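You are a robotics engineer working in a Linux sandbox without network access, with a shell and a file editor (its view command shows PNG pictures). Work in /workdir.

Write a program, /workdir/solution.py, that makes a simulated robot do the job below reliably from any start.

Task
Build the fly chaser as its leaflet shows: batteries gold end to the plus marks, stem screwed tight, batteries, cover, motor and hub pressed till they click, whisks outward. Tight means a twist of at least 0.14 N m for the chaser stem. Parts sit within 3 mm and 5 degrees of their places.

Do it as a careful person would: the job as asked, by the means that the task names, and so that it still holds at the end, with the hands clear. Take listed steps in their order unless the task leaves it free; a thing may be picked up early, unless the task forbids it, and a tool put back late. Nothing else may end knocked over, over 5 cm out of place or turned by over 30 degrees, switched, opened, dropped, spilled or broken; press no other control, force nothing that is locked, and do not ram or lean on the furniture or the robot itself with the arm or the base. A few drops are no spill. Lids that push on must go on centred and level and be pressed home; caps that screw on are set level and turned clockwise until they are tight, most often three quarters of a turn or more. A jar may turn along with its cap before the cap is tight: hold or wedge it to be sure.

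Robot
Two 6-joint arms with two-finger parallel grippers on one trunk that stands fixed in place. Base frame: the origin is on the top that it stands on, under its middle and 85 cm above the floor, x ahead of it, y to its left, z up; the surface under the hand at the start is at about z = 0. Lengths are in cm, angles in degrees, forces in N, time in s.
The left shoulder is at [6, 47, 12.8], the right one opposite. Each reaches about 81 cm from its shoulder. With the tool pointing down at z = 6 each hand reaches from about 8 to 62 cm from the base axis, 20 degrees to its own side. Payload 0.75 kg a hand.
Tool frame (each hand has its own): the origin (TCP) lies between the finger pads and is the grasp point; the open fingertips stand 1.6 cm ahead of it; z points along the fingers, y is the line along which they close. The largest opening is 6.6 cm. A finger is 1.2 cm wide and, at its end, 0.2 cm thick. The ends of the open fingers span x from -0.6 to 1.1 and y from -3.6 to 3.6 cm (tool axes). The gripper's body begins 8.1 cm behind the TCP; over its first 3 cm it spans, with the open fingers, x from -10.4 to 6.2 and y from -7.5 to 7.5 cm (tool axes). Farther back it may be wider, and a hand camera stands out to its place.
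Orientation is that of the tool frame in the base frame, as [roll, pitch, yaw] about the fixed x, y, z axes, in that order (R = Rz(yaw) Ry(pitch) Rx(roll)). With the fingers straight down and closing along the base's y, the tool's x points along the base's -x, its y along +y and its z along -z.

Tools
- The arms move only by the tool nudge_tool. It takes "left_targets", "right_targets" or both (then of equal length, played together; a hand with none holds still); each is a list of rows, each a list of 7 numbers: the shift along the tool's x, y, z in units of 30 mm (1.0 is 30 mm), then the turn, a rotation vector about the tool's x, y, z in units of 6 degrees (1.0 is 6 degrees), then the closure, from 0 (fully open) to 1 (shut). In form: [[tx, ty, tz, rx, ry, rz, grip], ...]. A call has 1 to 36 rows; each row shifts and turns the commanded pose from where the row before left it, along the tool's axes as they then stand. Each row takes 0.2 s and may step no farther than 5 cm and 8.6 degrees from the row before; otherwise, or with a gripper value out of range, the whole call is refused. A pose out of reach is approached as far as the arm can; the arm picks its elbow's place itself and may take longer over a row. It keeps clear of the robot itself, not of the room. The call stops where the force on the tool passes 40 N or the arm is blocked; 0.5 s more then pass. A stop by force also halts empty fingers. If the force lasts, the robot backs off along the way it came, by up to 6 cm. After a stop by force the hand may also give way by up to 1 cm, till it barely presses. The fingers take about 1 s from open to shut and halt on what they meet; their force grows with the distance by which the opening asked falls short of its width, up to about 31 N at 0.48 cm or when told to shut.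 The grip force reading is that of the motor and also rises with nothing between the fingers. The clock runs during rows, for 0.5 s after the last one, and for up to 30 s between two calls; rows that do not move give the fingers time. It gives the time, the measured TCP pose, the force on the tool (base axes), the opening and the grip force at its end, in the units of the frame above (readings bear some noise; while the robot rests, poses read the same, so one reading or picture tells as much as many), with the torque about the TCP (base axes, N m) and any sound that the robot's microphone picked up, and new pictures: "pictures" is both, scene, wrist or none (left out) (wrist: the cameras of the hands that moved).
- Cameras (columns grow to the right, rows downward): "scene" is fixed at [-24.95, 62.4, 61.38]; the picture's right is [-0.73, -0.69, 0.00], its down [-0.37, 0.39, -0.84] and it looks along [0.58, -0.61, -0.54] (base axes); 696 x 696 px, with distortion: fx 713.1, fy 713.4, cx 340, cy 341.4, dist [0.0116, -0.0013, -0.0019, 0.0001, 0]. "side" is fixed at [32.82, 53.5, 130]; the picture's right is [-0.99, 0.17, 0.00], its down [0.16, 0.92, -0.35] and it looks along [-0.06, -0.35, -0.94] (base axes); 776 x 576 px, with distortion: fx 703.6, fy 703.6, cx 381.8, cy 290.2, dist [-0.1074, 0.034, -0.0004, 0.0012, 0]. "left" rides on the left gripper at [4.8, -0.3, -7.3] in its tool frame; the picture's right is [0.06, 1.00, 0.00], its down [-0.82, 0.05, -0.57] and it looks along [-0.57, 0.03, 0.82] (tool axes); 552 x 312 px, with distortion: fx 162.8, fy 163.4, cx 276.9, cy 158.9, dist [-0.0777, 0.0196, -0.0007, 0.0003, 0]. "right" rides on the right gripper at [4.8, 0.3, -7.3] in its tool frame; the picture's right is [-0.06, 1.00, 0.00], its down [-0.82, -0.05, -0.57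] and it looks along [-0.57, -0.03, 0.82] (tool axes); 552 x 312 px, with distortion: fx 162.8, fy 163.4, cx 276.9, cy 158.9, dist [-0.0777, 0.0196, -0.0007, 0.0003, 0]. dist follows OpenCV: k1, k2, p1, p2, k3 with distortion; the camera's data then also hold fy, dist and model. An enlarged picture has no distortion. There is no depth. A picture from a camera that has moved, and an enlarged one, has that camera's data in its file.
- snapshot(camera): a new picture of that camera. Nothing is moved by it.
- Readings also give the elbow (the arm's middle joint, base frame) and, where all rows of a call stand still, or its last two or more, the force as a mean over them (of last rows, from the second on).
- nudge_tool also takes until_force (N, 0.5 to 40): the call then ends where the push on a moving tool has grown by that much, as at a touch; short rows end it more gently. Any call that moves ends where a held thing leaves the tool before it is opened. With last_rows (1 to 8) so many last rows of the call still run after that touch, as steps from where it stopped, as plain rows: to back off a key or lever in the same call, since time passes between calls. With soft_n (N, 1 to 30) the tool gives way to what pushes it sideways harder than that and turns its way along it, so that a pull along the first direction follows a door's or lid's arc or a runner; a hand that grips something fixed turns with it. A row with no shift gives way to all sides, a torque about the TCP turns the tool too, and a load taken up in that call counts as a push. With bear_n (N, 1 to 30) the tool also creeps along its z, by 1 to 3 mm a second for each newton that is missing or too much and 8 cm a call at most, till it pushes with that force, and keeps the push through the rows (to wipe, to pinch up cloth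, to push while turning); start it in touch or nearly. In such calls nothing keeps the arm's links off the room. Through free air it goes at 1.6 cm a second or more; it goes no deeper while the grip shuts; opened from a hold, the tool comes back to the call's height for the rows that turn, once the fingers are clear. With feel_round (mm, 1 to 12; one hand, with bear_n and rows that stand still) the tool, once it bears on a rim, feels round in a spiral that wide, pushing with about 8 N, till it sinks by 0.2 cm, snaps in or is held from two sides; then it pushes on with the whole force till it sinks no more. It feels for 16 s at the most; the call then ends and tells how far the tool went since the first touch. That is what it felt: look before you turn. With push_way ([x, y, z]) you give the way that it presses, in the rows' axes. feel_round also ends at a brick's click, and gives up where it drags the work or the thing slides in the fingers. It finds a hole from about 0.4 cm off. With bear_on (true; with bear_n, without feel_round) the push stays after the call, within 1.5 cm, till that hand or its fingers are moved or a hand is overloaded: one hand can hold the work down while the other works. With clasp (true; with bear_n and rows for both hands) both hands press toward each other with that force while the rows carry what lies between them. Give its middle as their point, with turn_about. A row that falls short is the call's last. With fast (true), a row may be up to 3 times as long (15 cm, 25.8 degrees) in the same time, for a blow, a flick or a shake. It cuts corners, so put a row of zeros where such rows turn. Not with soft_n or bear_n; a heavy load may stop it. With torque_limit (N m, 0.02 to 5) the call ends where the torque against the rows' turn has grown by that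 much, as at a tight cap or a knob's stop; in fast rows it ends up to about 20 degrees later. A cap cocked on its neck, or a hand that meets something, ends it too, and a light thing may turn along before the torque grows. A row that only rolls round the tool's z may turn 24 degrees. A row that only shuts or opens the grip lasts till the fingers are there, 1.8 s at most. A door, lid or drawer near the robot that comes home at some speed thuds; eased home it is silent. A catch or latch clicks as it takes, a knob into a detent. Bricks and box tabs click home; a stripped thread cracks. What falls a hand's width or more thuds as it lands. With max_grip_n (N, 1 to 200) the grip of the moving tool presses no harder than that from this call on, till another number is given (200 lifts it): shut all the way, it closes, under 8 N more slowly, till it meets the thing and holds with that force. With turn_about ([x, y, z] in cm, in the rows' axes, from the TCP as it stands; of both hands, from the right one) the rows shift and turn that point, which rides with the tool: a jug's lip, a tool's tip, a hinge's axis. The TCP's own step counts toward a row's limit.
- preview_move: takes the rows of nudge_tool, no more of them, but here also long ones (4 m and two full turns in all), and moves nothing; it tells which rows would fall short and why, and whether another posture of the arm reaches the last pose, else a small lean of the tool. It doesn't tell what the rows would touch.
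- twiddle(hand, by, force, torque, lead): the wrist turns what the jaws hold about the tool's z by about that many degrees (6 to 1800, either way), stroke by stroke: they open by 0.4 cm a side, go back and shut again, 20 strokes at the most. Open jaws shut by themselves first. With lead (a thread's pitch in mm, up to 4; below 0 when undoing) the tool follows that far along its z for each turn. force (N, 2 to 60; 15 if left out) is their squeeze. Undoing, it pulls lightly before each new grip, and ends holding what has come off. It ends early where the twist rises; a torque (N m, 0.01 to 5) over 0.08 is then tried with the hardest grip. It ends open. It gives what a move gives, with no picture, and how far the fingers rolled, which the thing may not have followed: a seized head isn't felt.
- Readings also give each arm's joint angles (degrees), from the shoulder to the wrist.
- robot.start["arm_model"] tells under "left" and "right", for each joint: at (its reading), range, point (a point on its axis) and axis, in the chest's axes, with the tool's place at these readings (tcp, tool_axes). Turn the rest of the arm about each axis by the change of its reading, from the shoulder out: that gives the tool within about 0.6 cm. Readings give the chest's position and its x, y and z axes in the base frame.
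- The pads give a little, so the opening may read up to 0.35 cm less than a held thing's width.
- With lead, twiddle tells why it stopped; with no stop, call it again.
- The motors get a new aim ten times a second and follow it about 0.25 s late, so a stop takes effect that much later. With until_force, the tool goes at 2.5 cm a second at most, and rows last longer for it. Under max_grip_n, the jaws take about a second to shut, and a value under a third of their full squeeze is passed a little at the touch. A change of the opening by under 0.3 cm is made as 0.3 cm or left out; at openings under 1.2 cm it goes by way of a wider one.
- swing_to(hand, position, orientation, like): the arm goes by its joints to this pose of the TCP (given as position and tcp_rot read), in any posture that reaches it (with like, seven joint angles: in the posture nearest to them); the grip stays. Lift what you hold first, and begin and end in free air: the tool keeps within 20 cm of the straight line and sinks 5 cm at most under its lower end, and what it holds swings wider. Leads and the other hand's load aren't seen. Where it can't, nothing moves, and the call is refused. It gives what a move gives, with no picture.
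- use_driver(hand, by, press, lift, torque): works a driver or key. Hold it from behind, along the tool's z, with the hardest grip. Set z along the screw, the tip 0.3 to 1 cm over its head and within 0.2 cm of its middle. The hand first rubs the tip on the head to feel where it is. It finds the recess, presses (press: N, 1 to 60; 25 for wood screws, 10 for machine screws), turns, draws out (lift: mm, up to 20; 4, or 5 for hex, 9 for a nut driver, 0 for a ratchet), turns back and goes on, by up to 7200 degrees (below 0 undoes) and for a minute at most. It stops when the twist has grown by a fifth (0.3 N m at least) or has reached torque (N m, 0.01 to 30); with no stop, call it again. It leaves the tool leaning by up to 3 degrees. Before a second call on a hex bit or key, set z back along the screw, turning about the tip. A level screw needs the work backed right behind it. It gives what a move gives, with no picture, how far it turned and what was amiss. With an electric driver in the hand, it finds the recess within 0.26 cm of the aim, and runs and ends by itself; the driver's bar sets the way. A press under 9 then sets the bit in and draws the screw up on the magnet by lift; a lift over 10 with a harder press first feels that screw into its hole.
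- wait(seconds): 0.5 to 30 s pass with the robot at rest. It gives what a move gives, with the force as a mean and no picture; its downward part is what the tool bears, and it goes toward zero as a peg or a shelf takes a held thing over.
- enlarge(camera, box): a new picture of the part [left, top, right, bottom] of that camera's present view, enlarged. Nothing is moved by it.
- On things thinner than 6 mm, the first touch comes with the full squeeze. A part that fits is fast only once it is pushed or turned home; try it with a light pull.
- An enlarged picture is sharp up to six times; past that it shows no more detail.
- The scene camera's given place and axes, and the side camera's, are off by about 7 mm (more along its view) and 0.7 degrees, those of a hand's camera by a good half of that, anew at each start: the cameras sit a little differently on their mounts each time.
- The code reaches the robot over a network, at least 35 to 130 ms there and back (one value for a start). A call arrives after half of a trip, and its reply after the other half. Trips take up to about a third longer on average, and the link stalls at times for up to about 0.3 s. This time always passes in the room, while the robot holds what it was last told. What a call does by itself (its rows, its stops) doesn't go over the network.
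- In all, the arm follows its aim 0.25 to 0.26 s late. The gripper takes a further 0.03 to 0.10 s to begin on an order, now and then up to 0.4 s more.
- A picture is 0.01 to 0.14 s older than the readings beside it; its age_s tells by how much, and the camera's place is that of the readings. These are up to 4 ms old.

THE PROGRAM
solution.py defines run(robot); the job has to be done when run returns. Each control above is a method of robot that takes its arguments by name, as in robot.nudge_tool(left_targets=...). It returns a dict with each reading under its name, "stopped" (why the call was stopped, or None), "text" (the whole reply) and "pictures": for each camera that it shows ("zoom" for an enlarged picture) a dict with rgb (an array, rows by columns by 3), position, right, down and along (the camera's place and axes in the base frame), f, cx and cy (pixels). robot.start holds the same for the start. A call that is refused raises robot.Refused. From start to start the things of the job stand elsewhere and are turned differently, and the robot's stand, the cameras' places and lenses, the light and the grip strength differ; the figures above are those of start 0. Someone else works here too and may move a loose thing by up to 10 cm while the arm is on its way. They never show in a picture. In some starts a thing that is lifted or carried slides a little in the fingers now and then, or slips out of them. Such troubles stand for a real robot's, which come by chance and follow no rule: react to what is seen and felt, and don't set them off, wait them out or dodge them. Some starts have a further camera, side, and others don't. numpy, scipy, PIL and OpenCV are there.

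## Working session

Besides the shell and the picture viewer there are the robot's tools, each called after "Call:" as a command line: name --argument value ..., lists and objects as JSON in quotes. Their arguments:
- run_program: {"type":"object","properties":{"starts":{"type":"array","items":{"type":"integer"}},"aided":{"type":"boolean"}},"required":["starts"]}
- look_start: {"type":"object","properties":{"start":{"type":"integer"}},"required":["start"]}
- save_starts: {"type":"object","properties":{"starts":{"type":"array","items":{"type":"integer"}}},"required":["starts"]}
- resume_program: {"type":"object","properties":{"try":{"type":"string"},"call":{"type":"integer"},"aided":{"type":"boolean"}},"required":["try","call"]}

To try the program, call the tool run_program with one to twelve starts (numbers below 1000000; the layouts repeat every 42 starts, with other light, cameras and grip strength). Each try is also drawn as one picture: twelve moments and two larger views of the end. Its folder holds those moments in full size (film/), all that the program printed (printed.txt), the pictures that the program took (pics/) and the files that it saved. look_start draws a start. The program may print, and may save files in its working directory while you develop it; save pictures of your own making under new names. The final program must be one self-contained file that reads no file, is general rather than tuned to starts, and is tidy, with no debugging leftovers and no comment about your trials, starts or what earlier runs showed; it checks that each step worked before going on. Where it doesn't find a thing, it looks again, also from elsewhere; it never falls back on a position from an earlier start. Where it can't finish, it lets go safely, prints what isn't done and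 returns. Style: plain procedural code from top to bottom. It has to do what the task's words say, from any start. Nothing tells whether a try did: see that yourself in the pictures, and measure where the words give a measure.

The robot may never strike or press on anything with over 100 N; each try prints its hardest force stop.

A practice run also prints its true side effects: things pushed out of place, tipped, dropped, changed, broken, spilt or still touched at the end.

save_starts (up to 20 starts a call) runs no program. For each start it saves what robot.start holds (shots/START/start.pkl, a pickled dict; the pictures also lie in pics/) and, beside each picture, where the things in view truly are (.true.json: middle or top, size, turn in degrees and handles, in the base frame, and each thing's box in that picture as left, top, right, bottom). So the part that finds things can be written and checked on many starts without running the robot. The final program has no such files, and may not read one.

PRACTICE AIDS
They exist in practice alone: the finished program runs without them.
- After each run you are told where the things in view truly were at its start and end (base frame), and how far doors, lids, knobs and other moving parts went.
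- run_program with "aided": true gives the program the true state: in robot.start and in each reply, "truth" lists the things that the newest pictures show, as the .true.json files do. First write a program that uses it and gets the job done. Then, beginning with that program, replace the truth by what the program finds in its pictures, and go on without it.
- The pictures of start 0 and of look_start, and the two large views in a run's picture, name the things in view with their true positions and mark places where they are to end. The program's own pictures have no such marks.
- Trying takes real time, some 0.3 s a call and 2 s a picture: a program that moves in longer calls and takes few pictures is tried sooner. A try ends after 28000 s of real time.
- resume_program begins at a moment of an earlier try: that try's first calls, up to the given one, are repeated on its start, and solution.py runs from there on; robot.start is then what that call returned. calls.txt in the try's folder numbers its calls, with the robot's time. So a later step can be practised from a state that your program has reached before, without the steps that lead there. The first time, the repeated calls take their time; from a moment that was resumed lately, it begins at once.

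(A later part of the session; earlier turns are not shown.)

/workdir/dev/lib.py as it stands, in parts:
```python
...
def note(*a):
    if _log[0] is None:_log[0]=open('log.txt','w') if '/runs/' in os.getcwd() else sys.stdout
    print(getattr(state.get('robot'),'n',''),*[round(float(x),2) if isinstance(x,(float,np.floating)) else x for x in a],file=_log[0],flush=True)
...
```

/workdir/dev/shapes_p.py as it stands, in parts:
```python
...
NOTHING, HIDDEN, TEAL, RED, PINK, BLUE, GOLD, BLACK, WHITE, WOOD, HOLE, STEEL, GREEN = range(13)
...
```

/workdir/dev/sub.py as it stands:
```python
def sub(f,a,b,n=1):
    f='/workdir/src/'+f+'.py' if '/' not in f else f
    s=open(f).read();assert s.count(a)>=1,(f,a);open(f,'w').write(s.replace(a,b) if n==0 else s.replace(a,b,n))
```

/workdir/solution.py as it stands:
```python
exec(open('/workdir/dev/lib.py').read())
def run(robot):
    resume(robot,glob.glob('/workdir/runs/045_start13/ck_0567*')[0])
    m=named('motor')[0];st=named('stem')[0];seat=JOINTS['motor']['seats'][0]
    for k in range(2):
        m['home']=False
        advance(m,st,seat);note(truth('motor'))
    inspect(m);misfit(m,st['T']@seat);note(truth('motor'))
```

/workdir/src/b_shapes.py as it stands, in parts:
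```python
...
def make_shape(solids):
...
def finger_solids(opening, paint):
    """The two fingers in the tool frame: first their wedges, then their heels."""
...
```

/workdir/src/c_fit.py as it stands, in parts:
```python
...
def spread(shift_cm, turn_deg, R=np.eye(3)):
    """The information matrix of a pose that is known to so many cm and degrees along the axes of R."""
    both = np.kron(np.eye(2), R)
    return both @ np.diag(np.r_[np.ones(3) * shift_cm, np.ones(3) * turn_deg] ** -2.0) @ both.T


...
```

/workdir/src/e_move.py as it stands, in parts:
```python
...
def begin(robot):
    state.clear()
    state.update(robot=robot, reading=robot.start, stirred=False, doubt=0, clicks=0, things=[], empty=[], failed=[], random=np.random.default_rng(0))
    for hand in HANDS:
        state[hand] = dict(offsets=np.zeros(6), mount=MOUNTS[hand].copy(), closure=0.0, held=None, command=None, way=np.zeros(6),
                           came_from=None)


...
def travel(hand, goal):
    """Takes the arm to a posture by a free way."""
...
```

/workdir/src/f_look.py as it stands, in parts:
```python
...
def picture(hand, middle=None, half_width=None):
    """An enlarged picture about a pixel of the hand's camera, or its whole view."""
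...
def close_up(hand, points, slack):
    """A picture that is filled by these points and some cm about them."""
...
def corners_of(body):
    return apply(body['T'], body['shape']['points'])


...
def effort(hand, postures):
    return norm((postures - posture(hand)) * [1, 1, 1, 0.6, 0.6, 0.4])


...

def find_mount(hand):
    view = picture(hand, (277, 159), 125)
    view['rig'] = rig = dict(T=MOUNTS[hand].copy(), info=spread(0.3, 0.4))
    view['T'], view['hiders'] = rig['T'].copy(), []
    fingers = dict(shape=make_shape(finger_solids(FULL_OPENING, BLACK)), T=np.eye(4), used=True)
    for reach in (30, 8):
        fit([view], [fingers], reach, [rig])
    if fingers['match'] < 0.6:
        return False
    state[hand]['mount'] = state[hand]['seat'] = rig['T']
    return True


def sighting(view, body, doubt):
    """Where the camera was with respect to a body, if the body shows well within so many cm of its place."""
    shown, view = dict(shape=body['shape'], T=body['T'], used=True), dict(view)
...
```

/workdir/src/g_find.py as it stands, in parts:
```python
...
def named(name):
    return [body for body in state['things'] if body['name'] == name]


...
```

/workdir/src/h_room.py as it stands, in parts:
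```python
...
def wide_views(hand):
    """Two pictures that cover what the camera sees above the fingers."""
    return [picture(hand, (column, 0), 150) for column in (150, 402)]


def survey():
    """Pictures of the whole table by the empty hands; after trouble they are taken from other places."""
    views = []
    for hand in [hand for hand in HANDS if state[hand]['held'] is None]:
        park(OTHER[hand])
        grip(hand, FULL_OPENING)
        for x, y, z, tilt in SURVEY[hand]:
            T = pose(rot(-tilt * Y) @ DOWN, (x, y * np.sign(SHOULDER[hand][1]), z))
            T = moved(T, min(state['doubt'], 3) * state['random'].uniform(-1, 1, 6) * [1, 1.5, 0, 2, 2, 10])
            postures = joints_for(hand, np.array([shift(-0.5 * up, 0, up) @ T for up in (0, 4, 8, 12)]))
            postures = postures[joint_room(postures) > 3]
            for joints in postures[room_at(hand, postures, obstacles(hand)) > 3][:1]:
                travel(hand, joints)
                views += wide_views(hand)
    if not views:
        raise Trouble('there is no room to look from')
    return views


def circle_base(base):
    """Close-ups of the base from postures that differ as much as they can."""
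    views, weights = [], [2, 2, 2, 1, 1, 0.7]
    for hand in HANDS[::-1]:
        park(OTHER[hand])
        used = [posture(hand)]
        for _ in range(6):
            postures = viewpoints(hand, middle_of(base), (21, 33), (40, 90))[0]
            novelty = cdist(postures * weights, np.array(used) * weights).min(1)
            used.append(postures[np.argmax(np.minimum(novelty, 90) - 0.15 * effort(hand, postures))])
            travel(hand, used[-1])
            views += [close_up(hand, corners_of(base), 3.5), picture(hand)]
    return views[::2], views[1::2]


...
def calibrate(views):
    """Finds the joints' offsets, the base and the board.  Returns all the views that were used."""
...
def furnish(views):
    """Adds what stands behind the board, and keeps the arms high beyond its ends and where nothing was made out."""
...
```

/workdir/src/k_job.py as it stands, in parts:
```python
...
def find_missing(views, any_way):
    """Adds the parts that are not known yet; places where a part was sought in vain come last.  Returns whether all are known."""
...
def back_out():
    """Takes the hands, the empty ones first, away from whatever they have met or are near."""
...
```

```bash
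cd /workdir; cat src/j_hold.py src/j_seat.py
```

```text
# ---------------------------------------------------------------------------
# Taking and holding parts
# ---------------------------------------------------------------------------

def holder():
    return next((hand for hand in HANDS if state[hand]['held'] is not None), None)


def free_hand(point):
    """The empty hand that is nearest to a point."""
    return min(HANDS, key=lambda hand: (state[hand]['held'] is not None, norm(SHOULDER[hand] - point)))


def chaser():
    """The base and what is fixed on it."""
    return [body for body in state['things'] if body['name'] == 'base' or body.get('fixed')]


def put(body, T):
    """Gives a thing a new pose; the pieces of the chaser move together."""
    change = T @ inv(body['T'])
    for piece in chaser() if any(body is piece for piece in chaser()) else [body]:
        piece['T'] = change @ piece['T']


def two_views(hand, body, steepness=(40, 85), most_hidden=0.35):
    """Close-ups of a part from two sides, and not along it if it is long."""
    spans, views = np.ptp(body['shape']['points'], axis=0), []
    length = body['T'][:3, spans.argmax()] if spans.max() > 2.5 * np.median(spans) else None
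    grip(hand, FULL_OPENING)
    for _ in range(2):
        views.append(look_at(hand, skin_of(body), solid_things(body), views, np.add((12, 18), 0.6 * spans.max()),
                             steepness, 2.2, length, most_hidden))
    return views


def best_fit(views, body, poses, doubt, reach):
    """Fits a body from where it is thought to be and from other poses, and keeps the best.  Returns how well that matches."""
    trials = [dict(body, T=T) for T in [body['T'], *poses]]
    for trial, step in product(trials, (reach, 7)):
        trial['match'] = refine(views, trial, step, doubt, body)
    body.update(max(trials, key=lambda trial: trial['proof'] + 0.05 * abs(trial['proof']) * (trial is trials[0])))
    return body['match']


def inspect(body, target):
    """Looks at a lying part closely and finds its pose afresh, and those of its neighbours, the target's last."""
    hand = free_hand(middle_of(body))
    park(OTHER[hand])
    views = two_views(hand, body)
    found = find_near(views, body['name'], middle_of(body), 2.0, PARTS[body['name']]['rests'], body)
    if best_fit(views, body, [found['T']] if found else [], (0.5, 5), 14) < 0.45:
        body['lost'] = True
        raise Trouble(f"the {body['name']} is not where it was seen")
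    note(versus(body, layout()))  # debug
    skin, board = carried(body['T'], body['shape']['skin']), named('board')[0]
    for other in things_but(body, target) + [target]:
        trial = dict(other)
        if other['name'] in (*PARTS, 'board') and clearance(skin, [other]).min() < 3:
            if refine(views, trial, 12, (0.25, 0.02 if other is board else 1), other) > 0.45 and trial['seen'] > 50:
                note('  by', other['name'], trial['match'], gap(other['T'], trial['T']))  # debug
                put(other, trial['T'])
    lowest = min(corners_of(body), key=lambda corner: corner[2])
    level = min(board['T'][2, 3], lowest[2] - BOARD_Z * lies_over('board', lowest, 0.5))
    board['T'][2, 3] = named('table')[0]['T'][2, 3] = np.clip(level, -0.5, 0.5)


def measure_held(hand, views=(), leeway=0.1):
    """Finds how a part sits in the fingers; it may have slid between them or pivoted about their tips."""
    body, T = state[hand]['held'], tool(hand)
    if not views:
        skin = skin_of(body)
        near = norm(skin - T[:3, 3]) < 6
        views = [close_up(hand, points, 1.5) for points in ([skin] if near.all() else [skin[near], skin])]
    before, pinch = body['T'], T @ shift(0.2, 0, 1.2)
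    poses = [pinch @ turn(pivot * Y) @ inv(pinch) @ body['T'] for pivot in range(-40, 41, 5)]
    found = search(views, body['shape'], poses, disc_of(2.0, 0.2, (T[:3, 0], T[:3, 2])), 0.15 + leeway / 2)
    found = [guess for _, guess in sorted(found, key=lambda guess: -guess[0])[:3]]
    match = best_fit(views, body, found, (np.add((0.2, 0, 0.2), leeway), (3, 5, 3), T[:3, :3]), 20)
    note('held', match, gap(inv(T) @ before, inv(T) @ body['T']))  # debug
    if match < 0.4:
        body['T'] = before
        raise Trouble(f"the {body['name']} does not show in the fingers")
    body['in_hand'] = inv(tool(hand)) @ body['T']


def clear_posture(hand, T, away, near=None):
    """The posture with most room about it that the tool comes to from a pose by a straight and free way."""
    joints, fars = joints_for(hand, T, near), np.arange(2, 13)
    postures = joints_for(hand, np.array([shift(far * away) @ T for far in fars]), joints)
    postures = postures[np.cumprod((joint_room(postures) > 1) & (abs(postures - joints).max(1) < 60)) > 0]
    if not len(postures):
        raise NoWay('the place is out of reach')
    room = clearance(arm_balls(hand, postures, tool_balls(hand)), obstacles(hand))
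    rest, fars = room[:, FINGERS:].min(1), fars[:len(room)]
    free = np.cumprod((rest > 0.8) | (np.diff(rest, prepend=rest[0]) > -0.05)) > 0
    return postures[np.argmax((np.minimum(room.min(1), 2.2) - 0.03 * fars - 0.4 * np.maximum(BACK_OFF - fars, 0))[free])]


def approach(hand, T, away):
    """Travels to where the tool can glide to a pose against a way."""
    travel(hand, clear_posture(hand, T, away))


def withdraw(hand, away):
    """Glides along a way till the arm has room about it."""
    with suppress(NoWay):
        glide(hand, tool_at(hand, clear_posture(hand, tool(hand), away, posture(hand))), 1.0)


def reach_for(body, plan):
    """Brings a hand to a grasp, having checked on the way in that the part is where it was seen.  Returns the pose aimed at."""
    hand, T = plan['hand'], body['T'] @ plan['reach']
    grip(hand, plan['open'])
    approach(hand, T, -T[:3, 2])
    glide(hand, T @ shift(-3.2 * Z))
    skin, check = skin_of(body), dict(body)
    view = close_up(hand, skin[norm(skin - T[:3, 3]) < 7], 1.2)
    for reach in (24, 8):
        match = refine([view], check, reach, (0.2, 1.5), body)
    note('hover', match, check['seen'], gap(body['T'], check['T']))  # debug
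    if match < 0.38 or norm(gap(T, check['T'] @ plan['reach'])[:3]) > 0.8:
        state['failed'].append(T)
        raise Trouble(f"the {body['name']} is not where it was seen")
    T = check['T'] @ plan['reach']
    settle(hand, T @ shift(-1.8 * Z))
    if creep(hand, T, 1.5 * Z, T[:3, 2], 0.12, tries=4) > 0.4:
        state['failed'].append(T)
        raise Trouble(f"the fingers do not get at the {body['name']}")
    return T


def take(body, plan):
    hand, T = plan['hand'], reach_for(body, plan)
    in_hand = shift(gap(np.eye(4), inv(tool(hand)) @ T)[:3] * [1, 0, 1]) @ inv(plan['grasp'])
    grip(hand, 0)
    note('shut', opening(hand), state['reading'][hand + '_grip_force'])  # debug
    if not -0.33 < opening(hand) - plan['width'] < 0.3:
        grip(hand, plan['open'])
        state['failed'].append(T)
        raise Trouble(f"the fingers missed the {body['name']}")
    state[OTHER[hand]]['held'], state[hand]['held'], state['clicks'] = None, body, 0
    body.update(T=tool(hand) @ in_hand, in_hand=in_hand, width=plan['width'], seats=plan['seats'], tries=0)


def let_go(hand, spare=0.9):
    """Opens the fingers a little and draws them back."""
    state[hand]['held'] = None
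    grip(hand, opening(hand) + spare)
    withdraw(hand, -tool(hand)[:3, 2])


def pick_up(body, goals):
    plan = choose_pick(body, goals)
    if np.isinf(plan['cost']):
        raise NoWay(f"no grasp brings the {body['name']} to its place")
    note('plan', plan['hand'], plan['way'], plan['cost'], plan['grasp'][:3, 3], (body['T'] @ plan['reach'])[:3, 2], plan['width'], plan['open'] - plan['width'], 'lean' * (not np.allclose(plan['grasp'], plan['reach'])))  # debug
    park(OTHER[plan['hand']])
    take(body, plan)
    withdraw(plan['hand'], Z)


def hand_over(giver, meeting):
    """The other hand looks at the held part and takes it, and the giver draws back."""
    taker, body = OTHER[giver], state[giver]['held']
    note('meet', meeting['cost'], meeting['grasp'][:3, 3], meeting['grasp'][:3, 2])  # debug
    park(taker)
    travel(giver, meeting['posture'])
    before = body['in_hand']
    measure_held(giver)
    measure_held(giver, two_views(taker, body, (-20, 85), 0.6), 0.4)
    change = gap(before @ meeting['grasp'], body['in_hand'] @ meeting['grasp'])
    T, bodies = (body['T'] @ meeting['grasp'])[None], things_but(body) + [arm_body(giver)]
    if norm(change[:3]) > 0.6 and np.isinf(work_costs(taker, T, -T[:, :3, 2], meeting['open'], bodies, 0.3)[0]):
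        raise Trouble(f"the {body['name']} has slid in the fingers")
    take(body, meeting)
    let_go(giver, 1.3)
    park(giver)


def hold_of(hand):
    body = state[hand]['held']
    return dict(hand=hand, grasp=inv(body['in_hand']), width=body['width'], seats=body['seats'])


def lay_down(hand, place=None):
    """Lays the held part on a place, or on any free one."""
    body = state[hand]['held']
    if place is None:
        place = cheapest(lay_places(hold_of(hand), body)).get('place')
    if place is None:
        raise NoWay(f"there is no place to lay the {body['name']} down")
    note('lay', place[:3, 3], place[:3, 2])  # debug
    park(OTHER[hand])
    approach(hand, place @ inv(body['in_hand']), Z)
    measure_held(hand)
    T = place @ inv(body['in_hand'])
    settle(hand, shift(1.2 * Z) @ T)
    creep(hand, shift(-0.3 * Z) @ T, 1.5 * Z, -Z, 1, 0.4, 2)
    let_go(hand)


# ---------------------------------------------------------------------------
# Setting parts in their places
# ---------------------------------------------------------------------------

# For each part: what it goes on, its seats there, how far over a seat it begins to enter, the point that enters first,
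# the space to watch as it does so, and the top that the fingertips press on, with how far apart they are for that.
JOINTS = dict(
    battery=dict(on='base', seats=[shift(HOLDER_X, k * CELL_Y, 3.28) for k in BOTH], entry=1.2, rests=0.2, tip=(0, 0, 0),
                 space=box(3.5, 2, (-1, 3)), top=0.65, span=0.6),
    cover=dict(on='base', seats=[shift(HOLDER_X, 0, DECK_Z)], entry=2.01, rests=0.2, tip=(0, 0, 0),
               space=box(4, 3.6, (0, 5.5)), top=3.86, span=0.4),
    stem=dict(on='base', seats=[shift(STUD_X, 0, 2.55)], entry=1.3, rests=0.65, tip=(0, 0, 0), space=box(2, 2, (-1, 4.5))),
    motor=dict(on='stem', seats=[shift(0, 0, 12)], entry=1.4, rests=0.45, tip=(0, 0, 0), space=box(1.8, 1.8, (-3.5, 7.5)), top=4.48, span=1.5),
    hub=dict(on='motor', seats=[shift(0, 0, 4.48)], entry=1.2, rests=0.2, tip=(0, 0, 0), space=box(2.7, 1.7, (-3, 4)), top=1.59, span=1.0),
    whisk=dict(on='hub', seats=[turn(a * Z) @ shift(SOCKET_X, 0, 1.59) for a in (0, 180)], entry=1.21, rests=0, tip=(0, 0, -1.2),
               space=box((-4.5, 3), 1.5, (-2.5, 4)), top=1.6, span=0.3))


def hub_seats(motor):
    """The hub may sit at any turn: these are the seats at which the whisks, which lie to the left, go on best."""
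    whisk, family = make_body('whisk', np.eye(4)), GRASPS['whisk'][0]
    seats = JOINTS['hub']['seats'][0] @ hinge(2, np.arange(0, 180, 15))
    sockets = (motor['T'] @ seats[:, None] @ np.array(JOINTS['whisk']['seats'])).reshape(-1, 4, 4)
    costs = [(seat_costs(hand, whisk, sockets, family['poses'], family['width'])[0] + family['costs']).min(1) for hand in HANDS]
    room = clearance(carried(sockets, whisk['shape']['skin']), things_but(*chaser()), 8).min(1)
    costs = (np.minimum(np.minimum(costs[0], costs[1] + 15), 50) + 3 * (8 - room)).reshape(-1, 2).sum(1)
    note('hub seats', costs)  # debug
    return list(seats[costs <= max(costs.min() + 2, np.sort(costs)[2])])


def place_watcher(hand, points):
    """Puts the other hand's camera where it sees these points from the side; False if there is no such place."""
    own = dict(T=lens(hand, tool(hand))['T'])
    with suppress(NoWay):
        grip(OTHER[hand], FULL_OPENING)
        look_at(OTHER[hand], points, [], [own], (13, 24), (8, 45), across=np.cross(tool(hand)[:3, 1], Z), most_hidden=0.6)
        return True
    return False


def compare(hand, target, points, watched, reach, doubt):
    """Measures the held part and what it goes on in the same pictures."""
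    part, T = state[hand]['held'], tool(hand)
    views, rigs = [close_up(hand, points, 0.6)], []
    if watched:
        view = close_up(OTHER[hand], points, 1.0)
        view['rig'] = dict(T=view['T'], info=spread(0.4, 0.25))
        views, rigs = views + [view], [view['rig']]
    held = dict(shape=part['shape'], T=part['T'], prior=part['T'], info=spread((0.15, 0.05, 0.15), (1, 2.5, 1), T[:3, :3]))
    fixed = dict(shape=target['shape'], T=target['T'], prior=target['T'], info=spread(*doubt))
    for step in (reach, 9):
        lines = fit(views, [held, fixed] + surroundings(part, target), step, rigs)
    note('cmp', held['match'], fixed['match'], 'held', gap(inv(T) @ part['T'], inv(T) @ held['T']), 'on', gap(target['T'], fixed['T']))  # debug
    dump(views, lines)  # debug
    if held['match'] < 0.4 or (fixed['match'] < 0.4 and (watched or fixed['seen'] > 60)):
        raise Trouble(f"the {part['name']} and the {target['name']} do not show as they should")
    part.update(T=held['T'], in_hand=inv(tool(hand)) @ held['T'])
    put(target, fixed['T'])


def misfit(part, place):
    """How far a part's tip is beside and over its place, and by how many degrees the part is turned from it."""
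    tip = JOINTS[part['name']]['tip']
    miss, axes = apply(inv(place) @ part['T'], tip) - tip, dict(battery=[0], cover=[0, 2], whisk=[0, 2]).get(part['name'], [2])
    turned = min(max(angle(part['T'][:3, k], (place @ alike)[:3, k]) for k in axes) for alike in ALIKE[part['name']])
    note('misfit', miss, turned)  # debug
    return norm(miss[:2]), miss[2], turned


def push(hand, T, point, way, most, step=3):
    """Presses along a way with a force that grows by steps till something clicks, or the tool slides on past pose T."""
    clicks = state['clicks']
    creep(hand, T, point, way, 0.06, 0.4, 4)
    for _ in range(0, most, step):
        note('push', miss_of(hand, T, point), force_on(hand))  # debug
        if state['clicks'] > clicks or miss_of(hand, T, point)[:3] @ way < -0.35:
            break
        if lean(hand, step * way, point, max(10 // step, 1))['stopped']:
            break
    relax(hand)


def set_in(hand, target, seats):
    """Lowers the held part into one of its seats on the target, watching from two sides, and lets go of it."""
    part = state[hand]['held']
    joint = JOINTS[part['name']]
    entry, way = joint['entry'], -target['T'][:3, 2]
    costs, goals = seat_costs(hand, part, target['T'] @ seats, inv(part['in_hand'])[None], part['width'])
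    seat = inv(target['T']) @ goals[costs.argmin()]

    def over(height):
        return target['T'] @ shift(height * Z) @ seat @ inv(part['in_hand']), apply(part['in_hand'], joint['tip'])

    park(OTHER[hand])
    approach(hand, over(entry + 0.5)[0], Z)
    measure_held(hand)
    glide(hand, over(entry + 2.2)[0])
    compare(hand, target, apply(target['T'] @ seat, joint['space']), False, 24, (0.3, 1))
    points = apply(target['T'] @ seat, joint['space'])
    watched = place_watcher(hand, points)
    compare(hand, target, points, watched, 24, (0.4, 1.5))
    for _ in range(4):
        settle(hand, *over(entry + 1.1))
        compare(hand, target, points, watched, 14, (0.1, 0.5))
        creep(hand, *over(entry + 0.3), way, 0.07, tries=6)
        creep(hand, *over(entry - 0.5), way, 1)
        compare(hand, target, points, watched, 20, (0.1, 0.5))
        aside, above, turned = misfit(part, target['T'] @ seat)
        if aside < 0.2 and above < entry - 0.25 and turned < 6:
            break
        glide(hand, shift(-2 * way) @ tool(hand), 0.5)
        measure_held(hand)
    else:
        raise Trouble(f"the {part['name']} does not go in")
    creep(hand, *over(joint['rests']), way, 1, 0.5, 2)
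    if part['name'] in ('battery', 'cover') and angle(tool(hand)[:3, 2], way) < 30 and not state['clicks']:
        push(hand, *over(0), way, 24)
    relax(hand)
    part['entered'] = True
    let_go(hand)


def reach_top(part, family):
    """Brings the hand that does it best down on a part that sits in its seat.  Returns that hand."""
    plan = cheapest(plan for hand in HANDS for plan in picks(hand, part, family))
    if np.isinf(plan['cost']):
        raise NoWay(f"no hand gets at the top of the {part['name']}")
    park(OTHER[plan['hand']])
    part['T'] = reach_for(part, dict(plan, open=plan['open'] if family['seats'] else family['width'])) @ inv(plan['reach'])
    return plan['hand']


def press_home(part, place):
    """Presses a part into its seat with the fingertips: lightly if it has only to be righted, and briskly if it is stubborn."""
    joint = JOINTS[part['name']]
    hand = reach_top(part, grasps([(0, 0, joint['top'] + 0.6)], -Z, Y, joint['span'], 0.5, ALL_TILTS[:7], aside=0.4))
    T, top, way, tip = tool(hand), joint['top'] * Z, -place[:3, 2], (0.4, 0, 1.55)
    most, step = (3, 3) if part['name'] == 'whisk' else (15, 3) if state['clicks'] else (42, 3) if part['tries'] < 2 else (56, 14)
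    creep(hand, shift(0.4 * way) @ tool(hand), tip, way, 1, 0.3, 1)
    push(hand, shift(apply(place, top) - apply(part['T'], top) + 0.3 * way) @ T, tip, way, most, step)
    withdraw(hand, Z)


def roll(hand, by, pace=20, **options):
    """Rolls the wrist alone, clockwise as the fingers point.  Returns the twist that it then bears, in N m."""
    commands = command_of(hand) + np.linspace(0, by * SIGNS[hand] * np.eye(6)[5], int(abs(by) / pace) + 2)[1:]
    return -np.array(send(hand, commands, **options)[hand + '_ft_torque']) @ tool(hand)[:3, 2]


def screw_tight(stem):
    """Turns the stem stroke by stroke till it stops, then twists on till the wrist's torque shows that it is tight.

    A stem that has stopped before is first eased back.  If the base turns along, the hand also presses it down."""
    hand, idle, stops = reach_top(stem, grasps([(0, 0, 10.2)], -Z, Y, 2.18, 1.2, seats=True, aside=0)), [], 0
    for stroke in range(-1 if stem.pop('tight', False) else 0, 14):
        roll(hand, (100 if stroke < 0 else -110) - command_of(hand)[5] * SIGNS[hand][5])
        idle += [roll(hand, 2), roll(hand, 2)]
        grip(hand, 0)
        if abs(opening(hand) - 2.1) > 0.3 or stops > 2:
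            break
        if stops:
            lean(hand, -12 * Z, 0 * Z)
        roll(hand, -210 if stroke < 0 else 210, 6, **dict(torque_limit=0.1, may_stop=True) if stroke >= 0 else {})
        stops += bool(state['reading']['stopped'])
        for _ in range(12 if state['reading']['stopped'] else int(stroke >= 0)):
            twist = roll(hand, 1.5) - np.median(idle)
            note('twist', twist, np.median(idle), tool(hand)[:3, 3], F(hand), command_of(hand)[5])  # debug
            stem['tight'] = twist > 0.2
            if stem['tight']:
                break
        grip(hand, 3.6)
        if stem.get('tight'):
            break
    let_go(hand)
```

```bash
cd /workdir; cat src/k_job.py dev/lib.py dev/full.py dev/off.py dev/sub.py
```

```text
# ---------------------------------------------------------------------------
# The job
# ---------------------------------------------------------------------------

STEPS = [(name, seat) for name, joint in JOINTS.items() for seat in joint['seats']]
MOST_TROUBLES = 10


def find_missing(views, any_way):
    """Adds the parts that are not known yet; places where a part was sought in vain come last.  Returns whether all are known."""
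    for name in ('whisk', 'whisk', 'battery', 'battery', 'motor', 'hub', 'cover', 'stem'):
        if len(named(name)) < len(JOINTS[name]['seats']):
            found = list(islice(candidates(views, name, any_way), 1 + len(state['empty'])))
            found.sort(key=lambda body: sum(norm(middle_of(body) - place) < 1.5 for place in state['empty']))
            state['things'] += found[:1]
    note('found', *[f"{b['name']}{middle_of(b).round()}{b.get('match', 0):.2f}" for b in state['things'] if b['name'] in JOINTS and not b.get('fixed')])  # debug
    return sum(body['name'] in JOINTS for body in state['things']) == len(STEPS)


def take_stock():
    """Calibrates the arms and finds the things on the table, keeping high above what is not known yet."""
    unknown = [zone((0, 90), 90, (0, 15)), zone((44, 90), 90, (0, 24)), zone((50, 90), 90, (0, 28))]
    state['things'] = [make_body('table', np.eye(4)), make_body('trunk', np.eye(4))] + unknown
    for hand in HANDS:
        find_mount(hand)
    views = []
    for state['doubt'] in range(4):
        try:
            views += survey() if named('board') else calibrate(survey())
        except Trouble as trouble:
            print(f'survey: {trouble}')
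            back_out()
            continue
        if not named('zone')[len(unknown):]:
            state['things'] += furnish(views)
        if find_missing(views, state['doubt'] > 0):
            break
    if not views:
        raise Trouble('the table was not made out')
    state['things'] = things_but(*unknown)


def find_chaser():
    """Finds the chaser afresh from a safe distance, as it may have been moved."""
    base, known = named('base')[0], state['things']
    solids = [(paint, apply(inv(base['T']) @ piece['T'], corners)) for piece in chaser() for paint, corners in piece['shape']['solids']]
    whole, hand, views = dict(name='base', shape=make_shape(solids), T=base['T']), free_hand(base['T'][:3, 3]), []
    try:
        state['things'] = things_but(*chaser()) + [dict(whole, leeway=4)]
        park(OTHER[hand])
        grip(hand, FULL_OPENING)
        for _ in range(2):
            views.append(look_at(hand, skin_of(whole), [], views, (26, 34), (40, 80), 9))
        state['things'] = state['things'][:-1]
        match = best_fit(views, whole, [slid_pose(views, whole, 11, range(-48, 49, 8))], ((0.6, 0.6, 0.25), (0.7, 0.7, 3)), 14)
    finally:
        state['things'] = known
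    note('chaser', match, gap(base['T'], whole['T']))  # debug
    if match > 0.45:
        put(base, whole['T'])


def look_again():
    """Surveys the table for the parts that are missing; after several looks in vain, for all loose ones."""
    known = state['things']
    try:
        state['things'] = known + [zone((0, 90), 90, (0, 15))]
        views = survey()
    finally:
        state['things'] = known
    if state['doubt'] % 4 == 3:
        state['things'] = things_but(*[body for body in known if body['name'] in JOINTS and not body.get('fixed')
                                       and refine(best_views(views, skin_of(body), 4), dict(body), 8, (0.3, 3), body) < 0.35])
    find_missing(views, True)


def back_out():
    """Takes the hands, the empty ones first, away from whatever they have met or are near."""
    for hand in sorted(HANDS, key=lambda hand: state[hand]['held'] is not None):
        arm = state[hand]
        with suppress(Trouble):
            way_back = arm['came_from']
            relax(hand)
            if arm['held'] is None and arm['closure'] == 1:
                grip(hand, opening(hand) + 1)
            if way_back is not None and strides(hand, posture(hand), way_back, 3) > 1:
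                swing(hand, way_back)
        with suppress(Trouble):
            if room_at(hand, posture(hand), obstacles(hand)) < 2:
                withdraw(hand, -tool(hand)[:3, 2] if arm['held'] is None else Z)


def carry_on(hand, target, seats):
    """Takes a held part a step on: into its seat, to the other hand, or to a place where it can be taken better."""
    body, plan = state[hand]['held'], dict(NONE, way='relay')
    measure_held(hand)
    for way, about in WAYS.items():
        if about['cost'] + 8 < plan['cost']:
            step = way_on(hold_of(hand), body, list(target['T'] @ seats), way)
            plan = cheapest([plan, dict(step, way=way, cost=step['cost'] + about['cost'])])
    note('carry', hand, plan['way'], plan['cost'])  # debug
    if plan['way'] == 'direct':
        set_in(hand, target, seats)
    elif plan['way'] == 'relay':
        lay_down(hand, plan.get('place'))
    else:
        hand_over(hand, plan)


def work_on(part, target, seats):
    """Looks at a part that lies or sits somewhere, and takes it or makes it fast.  Returns whether it is home."""
    inspect(part, target)
    name, place = part['name'], target['T'] @ seats[0]
    aside, above, turned = misfit(part, place)
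    part['entered'] = aside < 0.35 and above < JOINTS[name]['entry'] - 0.15 and turned < 12
    if not part['entered']:
        pick_up(part, list(target['T'] @ seats))
        return False
    tries = part.get('tries', 0)
    if name == 'stem' and part.get('tight') and above < 0.2 + 0.05 * tries:
        part['T'] = place
        return True
    if (name == 'whisk' or name != 'stem' and state['clicks']) and above < 0.2 + 0.05 * tries and turned < 2.5 + tries:
        return True
    part['tries'] = tries
    if name == 'stem':
        screw_tight(part)
    else:
        press_home(part, place)
    part['tries'] += 1
    return False


def next_part(name, place):
    """The loose part of a kind that is nearest to a place; if there is none, it is sought."""
    if not any(not body.get('fixed') for body in named(name)):
        look_again()
    loose = [body for body in named(name) if not body.get('fixed')]
    if not loose:
        raise Trouble(f'the {name} is not in sight')
    return min(loose, key=lambda body: norm(middle_of(body) - place[:3, 3]))


def mount(name, seat):
    """Gets a part home in a seat; after trouble it backs out, looks again and tries other ways."""
    target, troubled = named(JOINTS[name]['on'])[0], False
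    seats = np.array(hub_seats(target) if name == 'hub' else [seat])
    state.update(doubt=0, clicks=0, empty=[], failed=[])
    for _ in range(30):
        try:
            if troubled:
                back_out()
                find_chaser()
                if holder() is not None and state['doubt'] % 3 == 0:
                    with suppress(NoWay):
                        lay_down(holder())
                troubled = False
            if holder() is not None:
                carry_on(holder(), target, seats)
            else:
                part = next_part(name, target['T'] @ seat)
                part['fixed'] = work_on(part, target, seats)
                if part['fixed']:
                    note('HOME', name, truth(name)); save_state(name + '_home')  # debug
                    return
            save_state(name)  # debug
        except Trouble as trouble:
            print(f'{name}: {trouble}')
            note('TROUBLE', trouble)  # debug
            troubled, state['doubt'] = True, state['doubt'] + 1
            state['empty'] += [middle_of(body) for body in state['things'] if body.get('lost')]
            state['things'] = [body for body in state['things'] if not body.get('lost')]
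            if state['doubt'] > MOST_TROUBLES:
                break
    raise Trouble(f'the {name} is not home')


def run(robot):
    begin(robot)
    left_to_do = [name for name, _ in STEPS]
    try:
        take_stock()
        save_state('stock')  # debug
        for name, seat in STEPS:
            mount(name, seat)
            left_to_do.pop(0)
    except Trouble as trouble:
        print(f"Giving up: {trouble}. Not fitted: {', '.join(left_to_do)}.")
    back_out()
    with suppress(Trouble):
        if holder() is not None:
            lay_down(holder())
    for hand in HANDS:
        with suppress(Trouble):
            park(hand)
"""dev helpers: loads the src modules"""
import glob,pickle,json,time,sys,os
for _f in sorted(glob.glob('/workdir/src/*.py')): exec(compile(open(_f).read(),_f,'exec'))
np.set_printoptions(precision=2,suppress=True,linewidth=200)
_s=open('/workdir/dev/shapes_p.py').read()
exec(_s[_s.index('def mkview'):])
ALL=pickle.load(open('/workdir/dev/truth.pkl','rb'))
def undist(p):
    K=np.array([[p['f'],0,p['cx']],[0,p['fy'],p['cy']],[0,0,1]]);K2=K.copy();K2[1,1]=p['f']
    return {**p,'rgb':cv2.undistort(p['rgb'],K,np.array(p['dist']),None,K2)}
def start(s): return pickle.load(open(f'/workdir/shots/{s}/start.pkl','rb'))
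def crop(v,P,r,n=480):
    px,d=project(v,P);k=n/2/(r*v['f']/d)
    M=np.array([[k,0,n/2-k*px[0]],[0,k,n/2-k*px[1]]])
    return dict(v,rgb=cv2.warpAffine(v['rgb'],M,(n,n),flags=cv2.INTER_CUBIC),f=v['f']*k,c=v['c']*k+M[:,2])
def rd_tool(h,r): return pose(Rotation.from_euler('xyz',r[h+'_tcp_rot'],degrees=True).as_matrix(),r[h+'_position'])
def rd_q(h,r): return np.delete(r[h+'_joint angles'],2)
def tr(things,name): return [t for t in things if t['name']==name]
def room_from_truth(th):
    B=[make_body('table',np.eye(4)),make_body('trunk',np.eye(4))]
    for n,k in(('board','small parts board'),('leaflet','fly chaser leaflet'),('scale','market dial scale')):
        for t in tr(th,k):B.append(make_body(n,pose(rot((t['yaw']+90)*Z),[*t['centre'][:2],0])))
    B.append(make_body('printer',B[2]['T']@shift(26.1,41,0)))
    for t in tr(th,'chaser stem'):B.append(make_body('stem',shift(*t['centre'][:2],.8)))
    for t in tr(th,'fly chaser base'):B.append(make_body('base',pose(rot(t['yaw']*Z),[*t['centre'][:2],.8])))
    for t in tr(th,'battery cover'):B.append(make_body('cover',pose(rot(t['yaw']*Z),[*t['centre'][:2],.8])))
    return B
def plot(series,xl,yl,w=300,h=220,grid=(1,.5),line=False):
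    im=np.full((h,w,3),255,np.uint8);f=lambda x,y:(int((x-xl[0])/(xl[1]-xl[0])*w),int(h-(y-yl[0])/(yl[1]-yl[0])*h))
    for x in np.arange(np.ceil(xl[0]/grid[0]),xl[1]/grid[0])*grid[0]:cv2.line(im,f(x,yl[0]),f(x,yl[1]),(120,)*3 if x==0 else(220,)*3)
    for y in np.arange(np.ceil(yl[0]/grid[1]),yl[1]/grid[1])*grid[1]:cv2.line(im,f(xl[0],y),f(xl[1],y),(120,)*3 if y==0 else(220,)*3)
    for (xs,ys),c in zip(series,[(255,0,0),(0,0,255),(0,160,0),(0,160,200),(200,0,200),(0,0,0)]*9):
        P=[f(x,y) for x,y in zip(xs,ys) if np.isfinite(x+y)]
        for p in P:cv2.circle(im,p,2,c,-1)
        if line and P:cv2.polylines(im,[np.array(P)],False,c)
    return cv2.rectangle(im,(0,0),(w-1,h-1),(0,0,0))
def pack(v): return {**{k:v[k] for k in('hand','joints','f','c','T')},'rgb':v['rgb'].round().clip(0,255).astype(np.uint8),'opening':float(2*v['hiders'][0]['shape']['points'][:,1][v['hiders'][0]['shape']['points'][:,1]>=0].min())}
def unpack(v):
    v=dict(v,rgb=v['rgb'].astype(np.float32));v['hiders']=[dict(shape=make_shape(finger_solids(v['opening'],HIDDEN)),T=v['T']@inv(state[v['hand']]['mount']))];v['maps']={};v['open']=sight_map(v,[]);return v
def bgr(v): return v['rgb'][...,::-1].clip(0,255).astype(np.uint8)
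def truth_of(s):
    A=ALL[s%42];return A
def offline(D):
    class R: pass
    r=R();r.start=dict(pictures=D['start']);begin(r)
    for h in HANDS: state[h]['mount']=state[h]['seat']=D['seat'][h]
TN=dict(base='fly chaser base',battery='chaser battery',cover='battery cover',stem='chaser stem',motor='motor head',hub='red rotor hub',whisk='pink fly whisk',board='small parts board',leaflet='fly chaser leaflet',scale='market dial scale')
def versus(b,th,off=(0,0,0)):
    c=middle_of(b)-off;t=min(tr(th,TN[b['name']]),key=lambda t:norm(c-t['centre']));R=b['T'][:3,:3]
    yaw=heading(R[:,2] if b['name']=='motor' else R[:,0])
    return f"{b['name']:8s} m{b['match']:.2f} d{c-t['centre']} yaw {(yaw-t['yaw']+180)%360-180:.0f} tilt {angle(R[:,2],Z):.0f}/{t['tilt']}"
class Rec:
    """records the replies"""
    def __init__(s,robot,n0=0):
        s.r=robot;s.start=robot.start;s.Refused=robot.Refused;s.n=n0;s.f=open('rec.pkl','wb');pickle.dump(('start',{},robot.start),s.f);s.f.flush()
    def __getattr__(s,name):
        if name[0]=='_':raise AttributeError(name)
        def c(**k):
            s.n+=1
            try:r=getattr(s.r,name)(**k)
            except s.Refused as e:
                pickle.dump((name,k,str(e)),s.f);s.f.flush();raise
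            pickle.dump((name,k,{**r,'pictures':{a:{**b,'rgb':cv2.imencode('.png',b['rgb'],[cv2.IMWRITE_PNG_COMPRESSION,1])[1]} for a,b in r['pictures'].items()}}),s.f);s.f.flush();return r
        return c
def records(d):
    f=open(d+'/rec.pkl','rb');L=[]
    while True:
        try:L.append(pickle.load(f))
        except EOFError:return L
class Diverged(BaseException):pass
class Replay:
    class Refused(Exception):pass
    def __init__(s,d,n=0):
        s.L=records(d);s.start=s.L[0][2];s.n=n
    def __getattr__(s,name):
        if name[0]=='_':raise AttributeError(name)
        def c(**k):
            s.n+=1
            if s.n>=len(s.L) or s.L[s.n][0]!=name:raise Diverged(f'call {s.n}: {name} vs {s.L[s.n][0] if s.n<len(s.L) else None}')
            r=s.L[s.n][2]
            if isinstance(r,str):raise s.Refused(r)
            return {**r,'pictures':{a:{**b,'rgb':cv2.imdecode(b['rgb'],-1)} for a,b in r['pictures'].items()}}
        return c
def layout(d=None): return ALL[int((d or os.getcwd()).split('start')[-1])%42]
def save_state(label):
    n=state['robot'].n
    pickle.dump(dict({k:v for k,v in state.items() if k!='robot'},start=state['robot'].start),open(f'ck_{n:04d}_{label}.pkl','wb'))
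def load_state(robot,path):
    S=pickle.load(open(path,'rb'));start=S.pop('start');state.clear();state.update(dict(clicks=0,failed=[]),**S,robot=robot)
    for h in HANDS:state[h].setdefault('came_from',None)
    for b in state['things']:
        if 'T' in b:b['T']=pose(Rotation.from_matrix(b['T'][:3,:3]).as_matrix(),b['T'][:3,3])
    robot.start=start
    for b in state['things']:
        if b['name'] in SHAPES:b['shape']=SHAPES[b['name']]
def resume(robot,path):
    n=int(os.path.basename(path).split('_')[1]);r=Rec(robot,n);now=robot.start;load_state(r,path if path[0]=='/' else '/workdir/runs/'+path)
    state['reading']=now if 'left_position' in now else state['reading']
def F(h): return state['reading'][h+'_force']
def sound(r):
    return [l for l in r['text'].split('\n') if any(w in l.lower() for w in('sound','heard','click','thud','crack'))]
def strain(h):
    q=read_joints(h);c=state[h]['command'];r=state['reading']
    W=np.r_[np.array(r.get(h+'_mean force',r[h+'_force']))/100,np.radians(r[h+'_ft_torque'])]
    return f"F{np.round(W[:3]*100)} defl{None if c is None else q-c+sag(h,q)} tau{np.degrees(jacobian(h,q).T@W)}"
_nd=[0]
def dump(views,lines):
    ims=[]
    for v in views:
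        im=bgr(v).copy()
        for vv,b,l in lines:
            if vv is v:
                w=pull(v,b,l,1.2)[1];px=project(v,apply(b['T'],l['local']))[0]
                for p,ww in zip(px,w):cv2.circle(im,tuple(np.rint(p*16).astype(int)),18,(0,255,0) if ww>.4 else (255,0,255),-1,cv2.LINE_AA,4)
        ims.append(im)
    _nd[0]+=1;mont(ims,len(ims),f"fit{getattr(state['robot'],'n',0):04d}_{_nd[0]:03d}.jpg",640)
def extra(r): return {k:v for k,v in r.items() if not k.startswith(('left','right','chest')) and k not in('text','t','truth','pictures','stops so far') and v}
def truth(name,r=None): return [(t['centre'],t['yaw'],t['tilt']) for t in (r or state['reading']).get('truth',[]) if t['name']==TN[name]]
def offline_state(path):
    class R: Refused=KeyError;n=0
    load_state(R(),glob.glob('/workdir/runs/'+path)[0])
trace=[]
_log=[None]
def note(*a):
    if _log[0] is None:_log[0]=open('log.txt','w') if '/runs/' in os.getcwd() else sys.stdout
    print(getattr(state.get('robot'),'n',''),*[round(float(x),2) if isinstance(x,(float,np.floating)) else x for x in a],file=_log[0],flush=True)
def extra(r): return {k:(v[:90] if isinstance(v,str) else v) for k,v in r.items() if not k.startswith(('left','right','chest','stopped ')) and k not in('text','t','truth','pictures','stops so far') and v}
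DRAW=[False]

run_job=run
def go_on(robot,pat):
    """continues the job from a checkpoint"""
    resume(robot,glob.glob('/workdir/runs/'+pat)[0])
    for b in state['things']:
        if b.get('home') and not b.get('fixed'):
            on=named(JOINTS[b['name']]['on'])[0]
            b.update(fixed=True,T=min([T for s in JOINTS[b['name']]['seats'] for T in on['T']@s@ALIKE[b['name']]],key=lambda T:norm(gap(T,b['T']))))
    done=[b['name'] for b in state['things'] if b.get('fixed')]
    try:
        for name,seat in STEPS:
            if name in done:done.remove(name)
            else:mount(name,seat)
    except Trouble as e:print('gave up',e)
    back_out()
    for h in HANDS:park(h)
def view_at(L,n):
    """the view of recorded call n (L without refusals), by the present calibration"""
    k=n
    while 'left_position' not in L[k][2]:k-=1
    state['reading']=L[k][2];hand=L[n][1]['camera'];shot=L[n][2]['pictures']['zoom']
    view = dict(hand=hand, joints=read_joints(hand), f=shot['f'], c=np.array([shot['cx'], shot['cy']]),
                rgb=cv2.GaussianBlur(cv2.imdecode(shot['rgb'],-1).astype(np.float32), (0, 0), 0.7), maps={},
                hiders=[dict(shape=make_shape(finger_solids(opening(hand), HIDDEN))), hand_shape(OTHER[hand])])
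    return dict(place_view(view), open=sight_map(view, []))
def good(d): return [e for e in records(d) if not isinstance(e[2],str)]
exec(open('/workdir/dev/lib.py').read())
def run(robot): run_job(Rec(robot))
exec(open('/workdir/dev/lib.py').read())
def run(robot): run_job(robot)
def sub(f,a,b,n=1):
    f='/workdir/src/'+f+'.py' if '/' not in f else f
    s=open(f).read();assert s.count(a)>=1,(f,a);open(f,'w').write(s.replace(a,b) if n==0 else s.replace(a,b,n))
```

```bash
cd /workdir; cat > /tmp/e1.py <<'EOF'
exec(open('/workdir/dev/sub.py').read())
sub('f_look','''def find_mount(hand):
    view = picture(hand, (277, 159), 125)
    view['rig'] = rig = dict(T=MOUNTS[hand].copy(), info=spread(0.3, 0.4))
    view['T'], view['hiders'] = rig['T'].copy(), []
    fingers = dict(shape=make_shape(finger_solids(FULL_OPENING, BLACK)), T=np.eye(4), used=True)
    for reach in (30, 8):
        fit([view], [fingers], reach, [rig])
    if fingers['match'] < 0.6:
        return False
    state[hand]['mount'] = state[hand]['seat'] = rig['T']
    return True
''','''def find_mount(hand):
    """Fits the camera's seat to the open fingers; where they do not stand out, the wrist turns to another background."""
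    fingers = dict(shape=make_shape(finger_solids(FULL_OPENING, BLACK)), T=np.eye(4), used=True)
    for wrist in ((0, 0, 0), (0, -20, 40), (0, -20, -40), (20, -30, 90)):
        with suppress(NoWay):
            travel(hand, HOME[hand] + np.r_[0, 0, 0, wrist])
        rig = dict(T=MOUNTS[hand], info=spread(0.3, 0.4))
        view = dict(picture(hand, (277, 159), 125), rig=rig, T=rig['T'], hiders=[])
        for reach in (30, 8):
            fit([view], [fingers], reach, [rig])
        note('mount', hand, fingers['match'], gap(MOUNTS[hand], rig['T']))  # debug
        if fingers['match'] > 0.6:
            state[hand]['mount'] = state[hand]['seat'] = rig['T']
            return
''')
sub('e_move','''state[hand] = dict(offsets=np.zeros(6), mount=MOUNTS[hand].copy(), closure=0.0, held=None, command=None, way=np.zeros(6),
                           came_from=None)''','''state[hand] = dict(offsets=np.zeros(6), seat=MOUNTS[hand], mount=MOUNTS[hand], closure=0.0, held=None, command=None,
                           way=np.zeros(6), came_from=None)''')
sub('k_job','''    views = []
    for state['doubt'] in range(4):
        try:
            views += survey() if named('board') else calibrate(survey())
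        except Trouble as trouble:
            print(f'survey: {trouble}')
            back_out()
            continue
        if not named('zone')[len(unknown):]:
            state['things'] += furnish(views)
        if find_missing(views, state['doubt'] > 0):
            break
''','''    views = []
    for attempt in range(4):
        state['doubt'] = attempt
        try:
            if views:
                views += survey()
            else:
                views = calibrate(survey())
                state['things'] += furnish(views)
            if find_missing(views, attempt > 0):
                break
        except Trouble as trouble:
            print(f'survey: {trouble}')
            back_out()
''')
sub('h_room','''            novelty = cdist(postures * weights, np.array(used) * weights).min(1)
            used.append(postures[np.argmax(np.minimum(novelty, 90) - 0.15 * effort(hand, postures))])
            travel(hand, used[-1])
            views += [close_up(hand, corners_of(base), 3.5), picture(hand)]
''','''            novelty = cdist(postures * weights, np.array(used) * weights).min(1)
            for k in np.argsort(0.15 * effort(hand, postures) - np.minimum(novelty, 90))[:1]:
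                used.append(postures[k])
                travel(hand, postures[k])
                views += [close_up(hand, corners_of(base), 3.5), picture(hand)]
''')
EOF
python3 /tmp/e1.py
python3 - <<'EOF'
import re
s=open('/workdir/dev/lib.py').read()
a=s.index("    for b in state['things']:\n        if b.get('home')");b=s.index("    done=[b['name']")
s=s[:a]+s[b:]
open('/workdir/dev/lib.py','w').write(s)
EOF
cp dev/full.py solution.py; python3 -c "
exec(open('/workdir/dev/lib.py').read());print('ok')"
```

```text
ok
```

```bash
cd /workdir; cat > /tmp/e1.py <<'EOF'
exec(open('/workdir/dev/sub.py').read())
sub('h_room','''                travel(hand, joints)
                views += wide_views(hand)
''','''                with suppress(NoWay):
                    travel(hand, joints)
                    views += wide_views(hand)
''')
EOF
python3 /tmp/e1.py
```

```text
(no output)
```

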